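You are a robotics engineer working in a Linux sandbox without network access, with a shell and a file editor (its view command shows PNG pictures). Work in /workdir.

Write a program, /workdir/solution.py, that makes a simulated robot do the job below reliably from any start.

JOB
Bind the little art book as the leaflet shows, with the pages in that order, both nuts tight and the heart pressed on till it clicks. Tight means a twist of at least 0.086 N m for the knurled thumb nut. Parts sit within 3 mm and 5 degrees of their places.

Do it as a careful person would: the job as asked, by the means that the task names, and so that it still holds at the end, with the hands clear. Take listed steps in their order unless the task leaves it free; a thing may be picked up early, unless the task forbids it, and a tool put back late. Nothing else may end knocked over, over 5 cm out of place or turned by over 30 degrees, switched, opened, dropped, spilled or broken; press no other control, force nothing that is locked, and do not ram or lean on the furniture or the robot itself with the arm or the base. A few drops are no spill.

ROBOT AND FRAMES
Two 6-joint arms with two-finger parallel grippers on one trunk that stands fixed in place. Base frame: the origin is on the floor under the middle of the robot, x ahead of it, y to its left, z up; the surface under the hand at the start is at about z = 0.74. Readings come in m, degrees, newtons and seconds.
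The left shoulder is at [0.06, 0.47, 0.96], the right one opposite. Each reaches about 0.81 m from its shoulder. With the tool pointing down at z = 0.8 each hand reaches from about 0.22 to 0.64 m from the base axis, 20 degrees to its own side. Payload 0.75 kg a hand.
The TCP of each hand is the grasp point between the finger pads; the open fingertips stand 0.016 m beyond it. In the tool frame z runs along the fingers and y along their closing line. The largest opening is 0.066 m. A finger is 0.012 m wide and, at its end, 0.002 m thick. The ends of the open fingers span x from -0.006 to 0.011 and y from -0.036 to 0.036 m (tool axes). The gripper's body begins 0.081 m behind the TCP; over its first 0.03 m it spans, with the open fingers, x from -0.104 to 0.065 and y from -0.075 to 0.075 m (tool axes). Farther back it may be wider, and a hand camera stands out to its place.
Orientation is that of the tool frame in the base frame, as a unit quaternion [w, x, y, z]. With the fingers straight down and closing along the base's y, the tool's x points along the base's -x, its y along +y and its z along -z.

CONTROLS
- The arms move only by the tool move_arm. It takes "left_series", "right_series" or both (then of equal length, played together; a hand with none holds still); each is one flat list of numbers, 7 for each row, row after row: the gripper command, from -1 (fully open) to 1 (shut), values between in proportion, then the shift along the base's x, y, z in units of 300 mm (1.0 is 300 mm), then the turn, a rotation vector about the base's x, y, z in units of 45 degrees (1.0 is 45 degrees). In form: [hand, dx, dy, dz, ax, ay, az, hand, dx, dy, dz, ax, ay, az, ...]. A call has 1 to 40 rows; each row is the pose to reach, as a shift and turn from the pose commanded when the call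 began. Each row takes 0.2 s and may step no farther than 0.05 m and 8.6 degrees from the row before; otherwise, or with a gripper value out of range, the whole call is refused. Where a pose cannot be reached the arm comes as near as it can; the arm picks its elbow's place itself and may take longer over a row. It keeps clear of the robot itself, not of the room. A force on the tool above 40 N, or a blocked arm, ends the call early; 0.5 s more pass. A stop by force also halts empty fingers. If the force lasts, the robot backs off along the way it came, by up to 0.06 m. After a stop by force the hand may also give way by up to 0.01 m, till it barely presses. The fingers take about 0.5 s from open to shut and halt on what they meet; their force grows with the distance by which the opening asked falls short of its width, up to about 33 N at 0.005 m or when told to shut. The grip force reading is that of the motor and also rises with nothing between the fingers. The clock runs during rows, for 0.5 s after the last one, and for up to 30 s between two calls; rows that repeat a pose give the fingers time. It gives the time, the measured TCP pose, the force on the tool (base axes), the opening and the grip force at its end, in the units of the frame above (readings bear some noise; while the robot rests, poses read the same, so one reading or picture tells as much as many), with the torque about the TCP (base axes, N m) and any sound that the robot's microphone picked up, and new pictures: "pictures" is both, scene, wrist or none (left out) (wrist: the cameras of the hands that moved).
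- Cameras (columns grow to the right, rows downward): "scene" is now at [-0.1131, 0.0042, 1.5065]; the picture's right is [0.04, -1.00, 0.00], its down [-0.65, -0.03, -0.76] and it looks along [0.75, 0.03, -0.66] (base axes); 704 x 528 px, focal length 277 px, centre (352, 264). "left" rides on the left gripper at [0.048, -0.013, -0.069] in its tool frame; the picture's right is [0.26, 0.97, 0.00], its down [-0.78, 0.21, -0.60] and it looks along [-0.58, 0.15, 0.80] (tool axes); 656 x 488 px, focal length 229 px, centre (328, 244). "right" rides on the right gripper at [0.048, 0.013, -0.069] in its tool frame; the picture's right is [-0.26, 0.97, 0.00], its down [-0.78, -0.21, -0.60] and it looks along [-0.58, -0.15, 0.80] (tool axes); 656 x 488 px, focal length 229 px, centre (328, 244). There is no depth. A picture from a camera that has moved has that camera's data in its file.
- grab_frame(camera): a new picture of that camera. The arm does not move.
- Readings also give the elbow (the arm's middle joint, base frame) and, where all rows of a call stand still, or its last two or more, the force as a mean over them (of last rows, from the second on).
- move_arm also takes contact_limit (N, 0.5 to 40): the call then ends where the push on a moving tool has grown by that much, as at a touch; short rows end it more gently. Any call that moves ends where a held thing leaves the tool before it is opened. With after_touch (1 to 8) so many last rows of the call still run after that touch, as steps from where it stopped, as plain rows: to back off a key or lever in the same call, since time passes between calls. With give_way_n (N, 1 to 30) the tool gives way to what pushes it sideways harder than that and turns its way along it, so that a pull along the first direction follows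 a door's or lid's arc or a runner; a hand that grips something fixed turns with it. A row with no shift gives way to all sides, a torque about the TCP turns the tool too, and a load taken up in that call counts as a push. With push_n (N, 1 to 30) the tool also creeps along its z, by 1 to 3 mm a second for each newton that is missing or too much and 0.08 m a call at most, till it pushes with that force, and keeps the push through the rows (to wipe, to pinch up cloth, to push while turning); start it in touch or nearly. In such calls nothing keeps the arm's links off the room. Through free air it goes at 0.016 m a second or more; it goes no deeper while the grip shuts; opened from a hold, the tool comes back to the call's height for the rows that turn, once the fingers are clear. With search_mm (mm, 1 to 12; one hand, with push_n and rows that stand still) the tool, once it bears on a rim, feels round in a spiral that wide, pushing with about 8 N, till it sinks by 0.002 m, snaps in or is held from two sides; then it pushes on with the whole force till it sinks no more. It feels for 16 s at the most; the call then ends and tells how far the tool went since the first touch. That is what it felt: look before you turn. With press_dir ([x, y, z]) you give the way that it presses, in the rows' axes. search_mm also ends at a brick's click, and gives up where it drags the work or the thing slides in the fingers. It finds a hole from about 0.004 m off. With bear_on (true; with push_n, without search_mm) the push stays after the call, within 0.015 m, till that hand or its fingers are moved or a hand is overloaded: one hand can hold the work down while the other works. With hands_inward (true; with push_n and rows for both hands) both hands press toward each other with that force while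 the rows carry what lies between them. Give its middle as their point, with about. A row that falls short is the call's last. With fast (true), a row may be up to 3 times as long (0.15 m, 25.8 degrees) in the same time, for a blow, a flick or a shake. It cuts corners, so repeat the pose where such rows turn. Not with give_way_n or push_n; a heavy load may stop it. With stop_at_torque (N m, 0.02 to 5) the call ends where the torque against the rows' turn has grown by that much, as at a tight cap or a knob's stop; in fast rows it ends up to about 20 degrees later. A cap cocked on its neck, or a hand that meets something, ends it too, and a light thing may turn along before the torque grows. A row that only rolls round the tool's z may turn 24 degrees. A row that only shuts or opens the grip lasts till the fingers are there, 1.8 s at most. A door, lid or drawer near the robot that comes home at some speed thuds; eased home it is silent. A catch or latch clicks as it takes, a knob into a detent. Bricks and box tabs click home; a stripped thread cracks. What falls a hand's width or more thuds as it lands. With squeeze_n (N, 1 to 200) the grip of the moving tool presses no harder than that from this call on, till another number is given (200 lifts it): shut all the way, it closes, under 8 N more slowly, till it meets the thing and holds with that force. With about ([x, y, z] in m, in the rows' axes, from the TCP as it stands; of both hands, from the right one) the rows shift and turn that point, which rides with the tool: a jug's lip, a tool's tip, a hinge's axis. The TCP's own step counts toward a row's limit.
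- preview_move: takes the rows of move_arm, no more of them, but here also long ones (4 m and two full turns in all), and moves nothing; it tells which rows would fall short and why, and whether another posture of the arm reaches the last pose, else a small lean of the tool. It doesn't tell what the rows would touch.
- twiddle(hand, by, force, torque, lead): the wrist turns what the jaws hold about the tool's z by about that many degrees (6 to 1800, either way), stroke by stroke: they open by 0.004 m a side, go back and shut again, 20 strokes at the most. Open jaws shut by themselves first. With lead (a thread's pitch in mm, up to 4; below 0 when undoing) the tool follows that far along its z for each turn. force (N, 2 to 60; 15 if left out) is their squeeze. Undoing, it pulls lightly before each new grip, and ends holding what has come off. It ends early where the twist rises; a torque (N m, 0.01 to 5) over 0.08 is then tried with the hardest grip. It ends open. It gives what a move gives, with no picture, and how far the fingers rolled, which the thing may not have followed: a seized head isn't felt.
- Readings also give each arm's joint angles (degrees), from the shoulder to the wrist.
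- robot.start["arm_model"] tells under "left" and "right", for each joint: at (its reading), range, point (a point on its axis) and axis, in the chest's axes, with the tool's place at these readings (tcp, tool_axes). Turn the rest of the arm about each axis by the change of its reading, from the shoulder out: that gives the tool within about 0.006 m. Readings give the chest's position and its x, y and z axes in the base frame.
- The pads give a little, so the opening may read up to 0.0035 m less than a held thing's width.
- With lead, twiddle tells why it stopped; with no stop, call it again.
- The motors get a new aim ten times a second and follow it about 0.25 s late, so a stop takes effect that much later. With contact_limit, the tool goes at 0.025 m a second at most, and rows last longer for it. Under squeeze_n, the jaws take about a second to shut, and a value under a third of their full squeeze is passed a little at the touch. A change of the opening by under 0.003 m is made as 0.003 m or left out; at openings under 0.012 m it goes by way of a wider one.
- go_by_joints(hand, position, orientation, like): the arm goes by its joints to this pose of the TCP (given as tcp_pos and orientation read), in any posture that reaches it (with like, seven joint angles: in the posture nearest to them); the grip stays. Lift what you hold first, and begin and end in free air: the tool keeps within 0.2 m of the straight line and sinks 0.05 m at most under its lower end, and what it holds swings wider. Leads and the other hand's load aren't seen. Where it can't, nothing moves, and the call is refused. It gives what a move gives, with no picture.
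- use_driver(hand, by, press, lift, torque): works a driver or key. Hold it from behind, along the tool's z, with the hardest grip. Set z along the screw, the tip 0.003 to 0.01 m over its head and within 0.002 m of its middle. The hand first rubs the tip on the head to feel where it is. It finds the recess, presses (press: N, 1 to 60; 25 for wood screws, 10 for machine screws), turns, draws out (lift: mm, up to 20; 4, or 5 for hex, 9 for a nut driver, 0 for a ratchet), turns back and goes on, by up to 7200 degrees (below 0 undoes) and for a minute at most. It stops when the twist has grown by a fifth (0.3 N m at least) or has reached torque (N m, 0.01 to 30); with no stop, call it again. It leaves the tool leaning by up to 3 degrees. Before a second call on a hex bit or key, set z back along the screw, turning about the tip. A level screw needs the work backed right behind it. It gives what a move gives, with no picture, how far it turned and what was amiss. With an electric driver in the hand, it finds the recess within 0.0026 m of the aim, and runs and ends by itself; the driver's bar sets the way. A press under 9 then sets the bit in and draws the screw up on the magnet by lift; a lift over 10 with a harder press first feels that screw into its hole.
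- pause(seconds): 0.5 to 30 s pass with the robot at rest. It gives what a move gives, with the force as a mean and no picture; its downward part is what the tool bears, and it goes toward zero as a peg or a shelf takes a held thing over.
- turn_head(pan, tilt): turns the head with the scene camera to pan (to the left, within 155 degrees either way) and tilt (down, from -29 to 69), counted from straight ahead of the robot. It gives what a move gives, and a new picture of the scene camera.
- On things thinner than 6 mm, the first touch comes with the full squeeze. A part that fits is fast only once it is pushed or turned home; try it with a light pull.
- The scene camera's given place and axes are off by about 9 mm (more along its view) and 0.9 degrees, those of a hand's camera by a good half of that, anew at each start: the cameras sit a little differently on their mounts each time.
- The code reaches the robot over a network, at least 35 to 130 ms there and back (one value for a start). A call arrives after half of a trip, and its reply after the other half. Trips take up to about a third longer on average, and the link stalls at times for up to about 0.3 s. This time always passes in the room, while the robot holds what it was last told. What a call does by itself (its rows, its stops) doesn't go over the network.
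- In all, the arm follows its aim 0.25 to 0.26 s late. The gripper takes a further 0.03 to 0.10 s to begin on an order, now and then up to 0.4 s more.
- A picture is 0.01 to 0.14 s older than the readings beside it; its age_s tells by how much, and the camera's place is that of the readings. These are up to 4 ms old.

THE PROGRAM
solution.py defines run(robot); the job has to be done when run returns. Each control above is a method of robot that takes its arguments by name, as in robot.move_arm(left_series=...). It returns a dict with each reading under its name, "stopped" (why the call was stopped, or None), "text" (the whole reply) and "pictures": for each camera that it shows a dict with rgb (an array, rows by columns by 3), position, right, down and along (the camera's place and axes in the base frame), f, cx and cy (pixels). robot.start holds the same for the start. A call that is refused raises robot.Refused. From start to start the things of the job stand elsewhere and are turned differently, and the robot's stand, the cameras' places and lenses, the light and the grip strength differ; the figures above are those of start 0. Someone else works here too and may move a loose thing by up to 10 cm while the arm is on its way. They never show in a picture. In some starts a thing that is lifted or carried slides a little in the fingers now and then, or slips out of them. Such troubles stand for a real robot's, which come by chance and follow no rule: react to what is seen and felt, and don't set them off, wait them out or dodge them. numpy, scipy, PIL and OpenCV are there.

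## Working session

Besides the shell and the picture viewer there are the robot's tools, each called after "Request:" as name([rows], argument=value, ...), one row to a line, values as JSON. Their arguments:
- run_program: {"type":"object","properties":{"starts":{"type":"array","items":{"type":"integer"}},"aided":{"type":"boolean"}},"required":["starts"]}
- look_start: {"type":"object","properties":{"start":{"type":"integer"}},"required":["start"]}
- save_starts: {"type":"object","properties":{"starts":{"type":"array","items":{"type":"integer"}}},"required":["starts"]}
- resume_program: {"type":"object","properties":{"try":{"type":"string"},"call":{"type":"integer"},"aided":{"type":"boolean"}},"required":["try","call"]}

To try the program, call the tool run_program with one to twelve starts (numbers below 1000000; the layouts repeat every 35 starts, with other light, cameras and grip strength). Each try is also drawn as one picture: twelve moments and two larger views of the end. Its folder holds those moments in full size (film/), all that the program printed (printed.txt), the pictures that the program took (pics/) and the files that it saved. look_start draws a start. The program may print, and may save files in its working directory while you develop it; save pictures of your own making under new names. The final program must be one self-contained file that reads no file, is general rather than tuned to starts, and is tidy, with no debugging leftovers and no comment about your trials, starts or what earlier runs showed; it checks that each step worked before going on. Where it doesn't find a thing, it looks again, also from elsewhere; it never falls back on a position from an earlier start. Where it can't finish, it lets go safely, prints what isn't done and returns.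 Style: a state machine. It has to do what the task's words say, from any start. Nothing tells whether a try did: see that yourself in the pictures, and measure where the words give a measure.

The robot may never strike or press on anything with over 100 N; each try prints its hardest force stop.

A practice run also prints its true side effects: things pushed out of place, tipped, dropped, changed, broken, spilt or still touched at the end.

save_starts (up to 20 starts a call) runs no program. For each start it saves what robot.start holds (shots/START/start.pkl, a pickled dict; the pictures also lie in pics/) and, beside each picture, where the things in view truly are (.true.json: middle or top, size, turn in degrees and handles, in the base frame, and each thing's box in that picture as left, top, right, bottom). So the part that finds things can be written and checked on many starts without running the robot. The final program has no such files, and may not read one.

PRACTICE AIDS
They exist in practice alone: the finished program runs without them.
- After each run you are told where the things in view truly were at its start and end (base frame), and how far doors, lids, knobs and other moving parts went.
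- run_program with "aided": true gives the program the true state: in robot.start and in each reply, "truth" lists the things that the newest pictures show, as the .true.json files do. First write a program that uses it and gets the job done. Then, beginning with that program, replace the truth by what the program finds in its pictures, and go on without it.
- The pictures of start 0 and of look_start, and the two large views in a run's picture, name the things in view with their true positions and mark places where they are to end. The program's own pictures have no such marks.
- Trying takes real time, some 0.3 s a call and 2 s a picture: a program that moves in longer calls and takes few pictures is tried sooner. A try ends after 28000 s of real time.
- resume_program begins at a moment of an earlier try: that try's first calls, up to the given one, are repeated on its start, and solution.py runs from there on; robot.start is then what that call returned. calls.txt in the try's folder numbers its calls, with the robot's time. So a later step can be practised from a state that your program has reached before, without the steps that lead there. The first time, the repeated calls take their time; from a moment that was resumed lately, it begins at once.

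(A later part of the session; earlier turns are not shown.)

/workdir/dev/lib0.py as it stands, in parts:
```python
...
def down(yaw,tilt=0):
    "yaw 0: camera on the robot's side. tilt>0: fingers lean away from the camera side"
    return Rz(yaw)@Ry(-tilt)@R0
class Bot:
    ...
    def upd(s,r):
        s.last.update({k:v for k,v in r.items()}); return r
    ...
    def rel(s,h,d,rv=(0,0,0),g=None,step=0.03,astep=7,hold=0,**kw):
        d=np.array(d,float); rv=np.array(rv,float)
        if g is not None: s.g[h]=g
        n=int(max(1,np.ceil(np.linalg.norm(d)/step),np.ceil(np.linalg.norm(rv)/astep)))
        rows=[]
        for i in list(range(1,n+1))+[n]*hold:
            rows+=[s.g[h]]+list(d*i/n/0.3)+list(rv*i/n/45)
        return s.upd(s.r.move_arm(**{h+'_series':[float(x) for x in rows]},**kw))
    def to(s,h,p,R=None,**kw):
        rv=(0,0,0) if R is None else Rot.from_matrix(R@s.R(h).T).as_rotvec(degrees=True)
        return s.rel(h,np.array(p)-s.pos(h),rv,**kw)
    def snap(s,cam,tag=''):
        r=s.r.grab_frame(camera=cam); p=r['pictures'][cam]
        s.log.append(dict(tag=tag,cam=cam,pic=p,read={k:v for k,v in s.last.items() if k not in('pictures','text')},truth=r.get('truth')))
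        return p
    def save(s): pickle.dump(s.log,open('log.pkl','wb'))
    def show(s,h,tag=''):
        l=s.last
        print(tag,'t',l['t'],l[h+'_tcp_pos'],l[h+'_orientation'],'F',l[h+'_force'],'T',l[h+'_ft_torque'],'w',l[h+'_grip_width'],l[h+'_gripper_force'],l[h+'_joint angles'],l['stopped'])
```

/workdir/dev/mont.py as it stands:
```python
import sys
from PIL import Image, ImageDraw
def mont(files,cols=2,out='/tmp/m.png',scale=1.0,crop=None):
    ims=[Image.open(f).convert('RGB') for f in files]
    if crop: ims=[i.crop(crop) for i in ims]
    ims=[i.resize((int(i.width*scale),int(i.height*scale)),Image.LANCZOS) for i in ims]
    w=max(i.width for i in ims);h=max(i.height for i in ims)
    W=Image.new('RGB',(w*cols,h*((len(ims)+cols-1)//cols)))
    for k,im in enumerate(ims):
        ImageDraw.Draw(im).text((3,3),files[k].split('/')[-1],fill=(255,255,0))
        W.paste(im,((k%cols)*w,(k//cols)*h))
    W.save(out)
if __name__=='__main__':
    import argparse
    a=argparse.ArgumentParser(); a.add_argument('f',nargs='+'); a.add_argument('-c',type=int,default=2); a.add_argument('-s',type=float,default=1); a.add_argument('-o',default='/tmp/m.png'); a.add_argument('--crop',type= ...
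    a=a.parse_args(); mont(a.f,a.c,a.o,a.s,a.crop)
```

View /tmp/m.png

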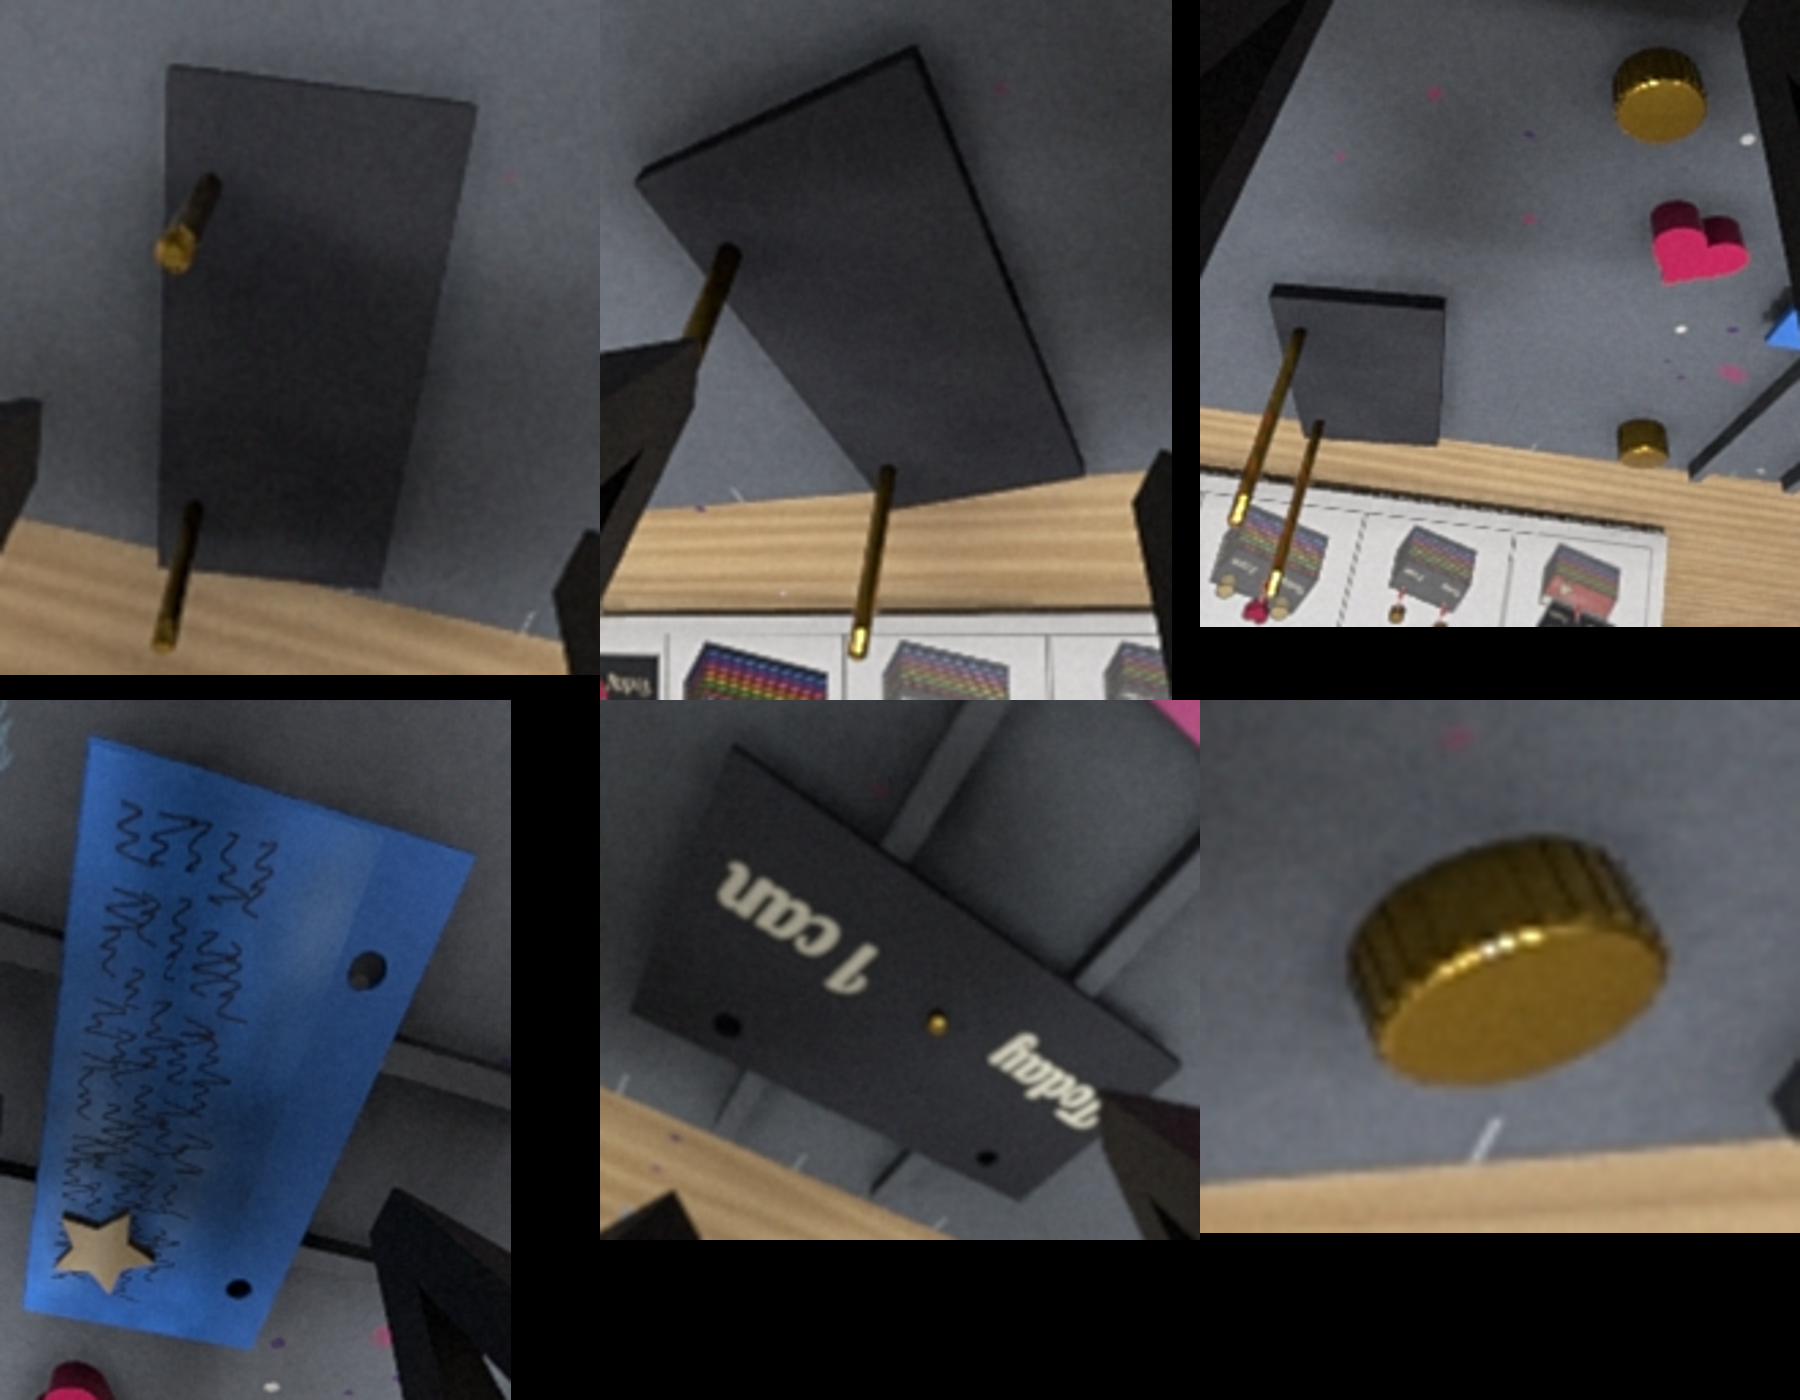

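View /tmp/m2.png

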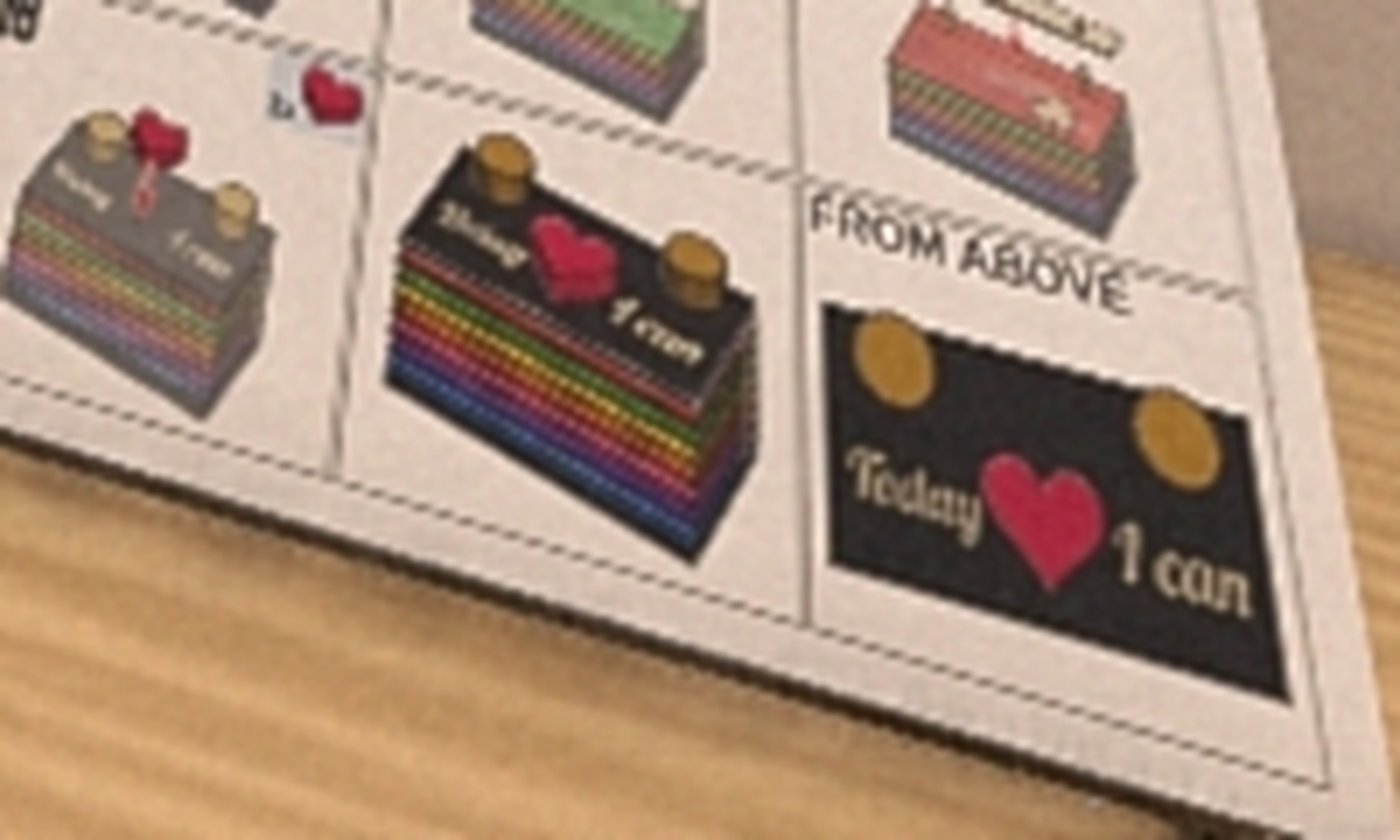

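```bash
cd /workdir; cat > dev/meas1.py <<'EOF'
import numpy as np, pickle, cv2
from scipy.spatial.transform import Rotation as Rot
from scipy.optimize import least_squares
log=pickle.load(open('runs/004_start1/log.pkl','rb'))
for l in log: print(l['tag'],l['cam'],{k:v for k,v in l['pic'].items() if k!='rgb'})
def K(p): return np.array([[p['f'],0,p['cx']-0.5],[0,p['f'],p['cy']-0.5],[0,0,1]])
def uncrop(pts,b):
    s=min(600/(b[2]-b[0]),700/(b[3]-b[1])); return (np.array(pts,float)+0.5)/s+np.array(b[:2])-0.5
def pnp(p,obj,img):
    ok,rv,tv=cv2.solvePnP(np.array(obj,float),np.array(img,float),K(p),None,flags=cv2.SOLVEPNP_IPPE)
    ok,rv,tv=cv2.solvePnP(np.array(obj,float),np.array(img,float),K(p),None,rv,tv,True)
    pr=cv2.projectPoints(np.array(obj,float),rv,tv,K(p),None)[0][:,0]
    print('res',np.round(pr-img,2).ravel())
    return cv2.Rodrigues(rv)[0],tv.ravel()
def back(p,R,t,uv,z=0):
    d=R.T@np.linalg.inv(K(p))@np.r_[uv,1]; o=-R.T@t
    return o+d*(z-o[2])/d[2]
def world(p,R,t):
    Rc=np.array([p['right'],p['down'],p['along']]).T
    Rw=Rc@R; print('world pos',np.array(p['position'])+Rc@t/1000,'euler',Rot.from_matrix(Rw).as_euler('xyz',degrees=True))
p=log[4]['pic']; b=(260,40,450,300)
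img=uncrop([(90,37),(475,155),(250,650),(25,608)],b)
R,t=pnp(p,[(-55,-29,0),(-55,29,0),(55,29,0),(55,-29,0)],img); world(p,R,t)
for h in uncrop([(366,270),(238,589),(347,270),(386,270)],b): print(back(p,R,t,h))
p=log[1]['pic']; b=(250,80,410,260)
img=uncrop([(170,66),(477,104),(379,588),(158,567)],b)
R,t=pnp(p,[(-55,29,0),(-55,-29,0),(55,-29,0),(55,29,0)][::1],img[[0,1,2,3]]); world(p,R,t)
for h in uncrop([(209,182),(194,510)],b): print(back(p,R,t,h))
for z in (50,55,57,-57):
  print([back(p,R,t,h,z) for h in uncrop([(174,254),(164,643)],b)])
p=log[8]['pic']; b=(220,60,420,240)
img=uncrop([(135,50),(582,367),(420,498),(32,311)],b)
R,t=pnp(p,[(55,-29,0),(-55,-29,0),(-55,29,0),(55,29,0)],img); world(p,R,t)
for h in uncrop([(127,324),(387,457),(338,322)],b): print(back(p,R,t,h))
EOF
python3 dev/meas1.py
```

```text
clear scene {'position': array([-0.1211,  0.0096,  1.4939]), 'right': array([ 0.111 , -0.9938,  0.    ]), 'down': array([-0.7492, -0.0837, -0.657 ]), 'along': array([ 0.6529,  0.0729, -0.7539]), 'f': 269.3, 'cx': 352.0, 'cy': 264.0, 'age_s': 0.015}
back left {'position': array([0.4538, 0.0964, 0.9302]), 'right': array([-2.578e-01,  9.661e-01, -7.000e-04]), 'down': array([0.7764, 0.2076, 0.5951]), 'along': array([ 0.5751,  0.1529, -0.8037]), 'f': 229.3, 'cx': 328.0, 'cy': 244.0, 'age_s': 0.044}
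back2 left {'position': array([0.4163, 0.154 , 0.8682]), 'right': array([ 0.2811,  0.9556, -0.089 ]), 'down': array([ 0.5537, -0.0857,  0.8284]), 'along': array([ 0.7838, -0.2821, -0.5532]), 'f': 229.3, 'cx': 328.0, 'cy': 244.0, 'age_s': 0.051}
blue left {'position': array([0.3936, 0.3378, 0.9035]), 'right': array([0.9688, 0.2478, 0.0044]), 'down': array([ 0.1953, -0.7743,  0.6018]), 'along': array([ 0.1525, -0.5822, -0.7986]), 'f': 229.3, 'cx': 328.0, 'cy': 244.0, 'age_s': 0.027}
blue2 left {'position': array([0.3915, 0.3353, 0.8588]), 'right': array([0.9653, 0.2613, 0.0039]), 'down': array([ 0.2072, -0.7739,  0.5984]), 'along': array([ 0.1593, -0.5767, -0.8013]), 'f': 229.3, 'cx': 328.0, 'cy': 244.0, 'age_s': 0.032}
mid left {'position': array([0.312 , 0.1264, 0.887 ]), 'right': array([-0.2594,  0.9657,  0.0144]), 'down': array([0.7794, 0.2006, 0.5935]), 'along': array([ 0.5703,  0.1652, -0.8047]), 'f': 229.3, 'cx': 328.0, 'cy': 244.0, 'age_s': 0.02}
mid left {'position': array([0.2626, 0.1088, 0.8579]), 'right': array([-2.623e-01,  9.650e-01,  5.000e-04]), 'down': array([0.7736, 0.2099, 0.598 ]), 'along': array([ 0.577 ,  0.1572, -0.8015]), 'f': 229.3, 'cx': 328.0, 'cy': 244.0, 'age_s': 0.048}
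up left {'position': array([0.2017, 0.389 , 1.0702]), 'right': array([-2.488e-01,  9.685e-01, -3.000e-04]), 'down': array([0.7792, 0.2004, 0.5939]), 'along': array([ 0.5753,  0.1476, -0.8045]), 'f': 229.3, 'cx': 328.0, 'cy': 244.0, 'age_s': 0.026}
front right {'position': array([ 0.447 , -0.1162,  0.8843]), 'right': array([-0.5072,  0.8589,  0.0698]), 'down': array([0.5693, 0.2732, 0.7755]), 'along': array([ 0.647 ,  0.4331, -0.6276]), 'f': 229.3, 'cx': 328.0, 'cy': 244.0, 'age_s': 0.051}
sp right {'position': array([ 0.3582, -0.2572,  0.8692]), 'right': array([-0.9693,  0.2459, -0.0038]), 'down': array([0.1951, 0.7779, 0.5973]), 'along': array([ 0.1498,  0.5782, -0.802 ]), 'f': 229.3, 'cx': 328.0, 'cy': 244.0, 'age_s': 0.026}
up right {'position': array([ 0.3465, -0.1851,  1.0324]), 'right': array([ 0.2356,  0.9625, -0.1348]), 'down': array([ 0.9672, -0.2187,  0.1294]), 'along': array([ 0.095 , -0.1608, -0.9824]), 'f': 229.3, 'cx': 328.0, 'cy': 244.0, 'age_s': 0.038}
res [-0.03 -0.03 -0.07  0.18  0.7  -0.05 -0.51 -0.18]
world pos [0.40860247 0.28326458 0.74842863] euler [  1.11892923   1.00827822 -88.49174447]
[-36.25302426  19.87779611   0.        ]
[36.15184332 19.62934165  0.        ]
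[-35.50100304  16.83974918   0.        ]
[-37.04372813  23.07211485   0.        ]
res [-0.04 -0.2  -0.08  0.22  0.19 -0.04 -0.02  0.01]
world pos [0.52223522 0.11471869 0.74305381] euler [-179.71235309   -1.53552827    8.68567067]
[-36.24934551  20.72674833   0.        ]
[ 3.73794106e+01  2.04646002e+01 -2.84217094e-14]
[array([-10.48534234,  32.61480086,  50.        ]), array([117.73778498,  32.14782635,  50.        ])]
[array([-9.33696325, 33.15438511, 55.        ]), array([121.56870838,  32.67764106,  55.        ])]
[array([-8.87761161, 33.37021881, 57.        ]), array([123.10107774,  32.88956695,  57.        ])]
[array([-35.06065499,  21.06769799, -57.        ]), array([ 35.75602426,  20.80979144, -57.        ])]
res [ 0.01  0.22  0.34 -0.3  -0.4   0.24 -0.02 -0.2 ]
world pos [ 0.52046661 -0.06340571  0.75030324] euler [ -4.90941138   1.70633341 -93.9645373 ]
[36.79099292 20.57555819  0.        ]
[-36.57092123  20.73304141   0.        ]
[-1.0869015  -6.26911438  0.        ]
```

```bash
cd /workdir; cat > solution.py <<'EOF'
import sys; sys.path.insert(0,'/workdir/dev')
from lib0 import *
def run(robot):
    b=Bot(robot)
    h='left'
    b.to('right',[0.25,-0.40,1.05],down(0))
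    p=np.array([0.36,0.30,0.84]); R=down(90,-20)
    b.to(h,p+[0,0,0.1],down(90,0)); b.to(h,p,R); b.to(h,p,R); b.show(h); b.snap(h,'0')
    for ax in range(3):
        for s in [1,1,1,1,2,4,-1,-1,-1,-1,-2,-4]:
            d=np.zeros(3); d[ax]=s/1000
            b.rel(h,d); b.show(h,f'{ax} {s}'); b.snap(h,f'{ax} {s}')
    for d in [(20,0,0),(-20,0,0),(-20,0,0),(20,0,0),(0,20,0),(0,-20,0),(0,-20,0),(0,20,0),(0,0,20),(0,0,-20),(0,0,-20),(0,0,20)]:
        b.rel(h,np.array(d)/1000); b.show(h,str(d)); b.snap(h,str(d))
    for rv in [(0,0,1),(0,0,1),(0,0,1),(0,0,3),(0,0,-1),(0,0,-1),(0,0,-1),(0,0,-3),(3,0,0),(-3,0,0),(0,3,0),(0,-3,0)]:
        b.rel(h,(0,0,0),rv); b.show(h,'r'+str(rv)); b.snap(h,'r'+str(rv))
    b.upd(robot.pause(seconds=3)); b.show(h,'pause'); b.snap(h,'pause')
    for g in [-0.5,0,0.5,1,-1]:
        b.rel(h,(0,0,0),g=g,hold=2); b.show(h,'g%s'%g); b.snap(h,'g%s'%g)
    b.save()
EOF
```

```text
(no output)
```

Request:
run_program(starts=[1], aided=true)

```text
start 1: the program ran to its end; ended at 69 s after 137 calls; force stops 0; side effects: none; picture: runs/005_start1/film.png
truly, at the start (base frame, m): back cover middle [0.516, 0.11, 0.777], turned -170.0 degrees; painted page middle [0.404, 0.288, 0.756], turned -87.0 degrees; spacer strip middle [0.278, -0.21, 0.755], turned -89.0 degrees; painted page middle [0.3, 0.431, 0.756], turned -91.0 degrees; spacer strip middle [0.324, -0.209, 0.755], turned -89.0 degrees; painted page middle [0.412, -0.062, 0.756], turned -87.0 degrees; spacer strip middle [0.37, -0.208, 0.755], turned -89.0 degrees; painted page middle [0.5, 0.436, 0.756], turned -91.0 degrees; spacer strip middle [0.416, -0.207, 0.755], turned -89.0 degrees; painted page middle [0.312, -0.064, 0.756], turned -87.0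 degrees; spacer strip middle [0.462, -0.206, 0.755], turned -89.0 degrees; painted page middle [0.304, 0.286, 0.756], turned -91.0 degrees; spacer strip middle [0.508, -0.204, 0.755], turned -89.0 degrees; painted page middle [0.4, 0.433, 0.756], turned -87.0 degrees; spacer strip middle [0.554, -0.203, 0.755], turned -89.0 degrees; front cover middle [0.512, -0.059, 0.757], turned -89.0 degrees
truly, at the end (base frame, m): back cover middle [0.516, 0.11, 0.777], turned -170.0 degrees; painted page middle [0.404, 0.288, 0.756], turned -87.0 degrees; spacer strip middle [0.278, -0.21, 0.755], turned -89.0 degrees; painted page middle [0.3, 0.431, 0.756], turned -91.0 degrees; spacer strip middle [0.324, -0.209, 0.755], turned -89.0 degrees; painted page middle [0.412, -0.062, 0.756], turned -87.0 degrees; spacer strip middle [0.37, -0.208, 0.755], turned -89.0 degrees; painted page middle [0.5, 0.436, 0.756], turned -91.0 degrees; spacer strip middle [0.416, -0.207, 0.755], turned -89.0 degrees; painted page middle [0.312, -0.064, 0.756], turned -87.0 degrees; spacer strip middle [0.462, -0.206, 0.755], turned -89.0 degrees; painted page middle [0.304, 0.286, 0.756], turned -91.0 degrees; spacer strip middle [0.508, -0.204, 0.755], turned -89.0 degrees; painted page middle [0.4, 0.433, 0.756], turned -87.0 degrees; spacer strip middle [0.554, -0.203, 0.755], turned -89.0 degrees; front cover middle [0.512, -0.059, 0.757], turned -89.0 degrees
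.3] T [0.0, 0.03, -0.03] w 0.0659 0.0 [18.7, 10.1, 0.0, 128.1, 30.7, 38.1, 90.9] None
r(0, 0, -1) t 52.1 [0.3575, 0.302, 0.8337] [0.124, 0.729, -0.662, 0.122] F [1.1, -0.4, -1.8] T [0.06, -0.05, 0.04] w 0.0659 0.0 [18.7, 10.1, 0.0, 128.1, 30.9, 38.6, 90.4] None
r(0, 0, -1) t 53.0 [0.3569, 0.3019, 0.8337] [0.124, 0.725, -0.667, 0.122] F [-0.1, 0.0, -0.9] T [-0.02, -0.05, 0.07] w 0.0659 0.2 [18.7, 10.1, 0.0, 128.1, 30.9, 38.8, 89.6] None
r(0, 0, -1) t 53.9 [0.3549, 0.3021, 0.8338] [0.126, 0.718, -0.675, 0.118] F [-1.6, 0.2, -0.6] T [-0.03, -0.03, 0.07] w 0.0659 0.2 [18.7, 10.1, 0.0, 128.1, 30.6, 39.4, 88.7] None
r(0, 0, -3) t 54.7 [0.3546, 0.3012, 0.8366] [0.131, 0.699, -0.693, 0.118] F [-3.3, 0.0, -0.2] T [-0.03, -0.01, 0.05] w 0.0659 0.0 [18.4, 10.1, 0.0, 127.4, 30.7, 41.0, 85.8] None
r(3, 0, 0) t 55.5 [0.3559, 0.304, 0.8359] [0.11, 0.701, -0.697, 0.101] F [-3.2, 1.0, 0.6] T [0.0, -0.04, -0.02] w 0.0659 0.0 [19.8, 10.1, 0.0, 126.5, 25.5, 41.0, 90.9] None
r(-3, 0, 0) t 56.4 [0.3598, 0.2995, 0.8396] [-0.126, -0.695, 0.697, -0.123] F [0.2, -0.5, 1.6] T [0.02, 0.03, -0.01] w 0.0659 0.0 [18.6, 10.1, 0.0, 126.5, 30.3, 41.0, 85.6] None
r(0, 3, 0) t 57.2 [0.3544, 0.301, 0.8364] [0.148, 0.698, -0.693, 0.103] F [-2.7, 0.6, 1.0] T [-0.02, -0.04, -0.04] w 0.0659 0.1 [18.0, 11.3, 0.0, 125.6, 30.2, 44.1, 86.3] None
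r(0, -3, 0) t 58.1 [0.3597, 0.3027, 0.8341] [0.131, 0.702, -0.69, 0.115] F [2.3, -0.4, -1.6] T [0.01, 0.05, 0.03] w 0.0659 0.1 [18.0, 11.2, 0.0, 126.3, 30.2, 41.3, 86.3] None
pause t 61.7 [0.3592, 0.3027, 0.834] [0.131, 0.702, -0.69, 0.115] F [2.7, -1.1, -0.4] T [0.03, 0.05, 0.02] w 0.0659 0.0 [18.1, 11.2, 0.0, 126.4, 30.2, 41.2, 86.3] None
g-0.5 t 62.9 [0.3593, 0.3023, 0.8343] [0.13, 0.702, -0.691, 0.115] F [2.9, -0.4, -0.5] T [0.0, 0.02, 0.04] w 0.05 0.1 [18.2, 11.1, 0.0, 126.4, 30.1, 41.1, 86.3] None
g0 t 64.3 [0.3592, 0.3027, 0.8338] [0.128, 0.701, -0.692, 0.116] F [3.4, -1.0, -0.6] T [-0.02, 0.03, 0.02] w 0.0329 0.1 [18.2, 11.1, 0.0, 126.6, 30.1, 40.8, 86.2] None
g0.5 t 65.8 [0.3588, 0.3017, 0.834] [0.131, 0.699, -0.693, 0.117] F [1.3, -0.3, -1.6] T [0.03, -0.04, 0.02] w 0.0159 0.0 [18.2, 11.0, 0.0, 126.6, 30.6, 41.0, 85.5] None
g1 t 67.2 [0.3587, 0.3017, 0.834] [0.131, 0.699, -0.693, 0.117] F [1.4, -0.3, -0.8] T [0.0, -0.03, 0.0] w 0.0 26.3 [18.2, 11.0, 0.0, 126.6, 30.6, 41.0, 85.5] None
g-1 t 68.8 [0.3586, 0.3017, 0.8341] [0.131, 0.699, -0.693, 0.117] F [1.5, -0.1, -1.4] T [-0.03, 0.0, 0.01] w 0.0659 0.0 [18.2, 11.0, 0.0, 126.6, 30.6, 41.0, 85.5] None
```

```bash
cd /workdir; ls runs/005_start1/pics/*.png | wc -l; f=(runs/005_start1/pics/0*.png runs/005_start1/pics/1*.png); n=${#f[@]}; python3 dev/mont.py ${f[3]} ${f[@]:n-5:4} -c 2
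```

```text
70
```

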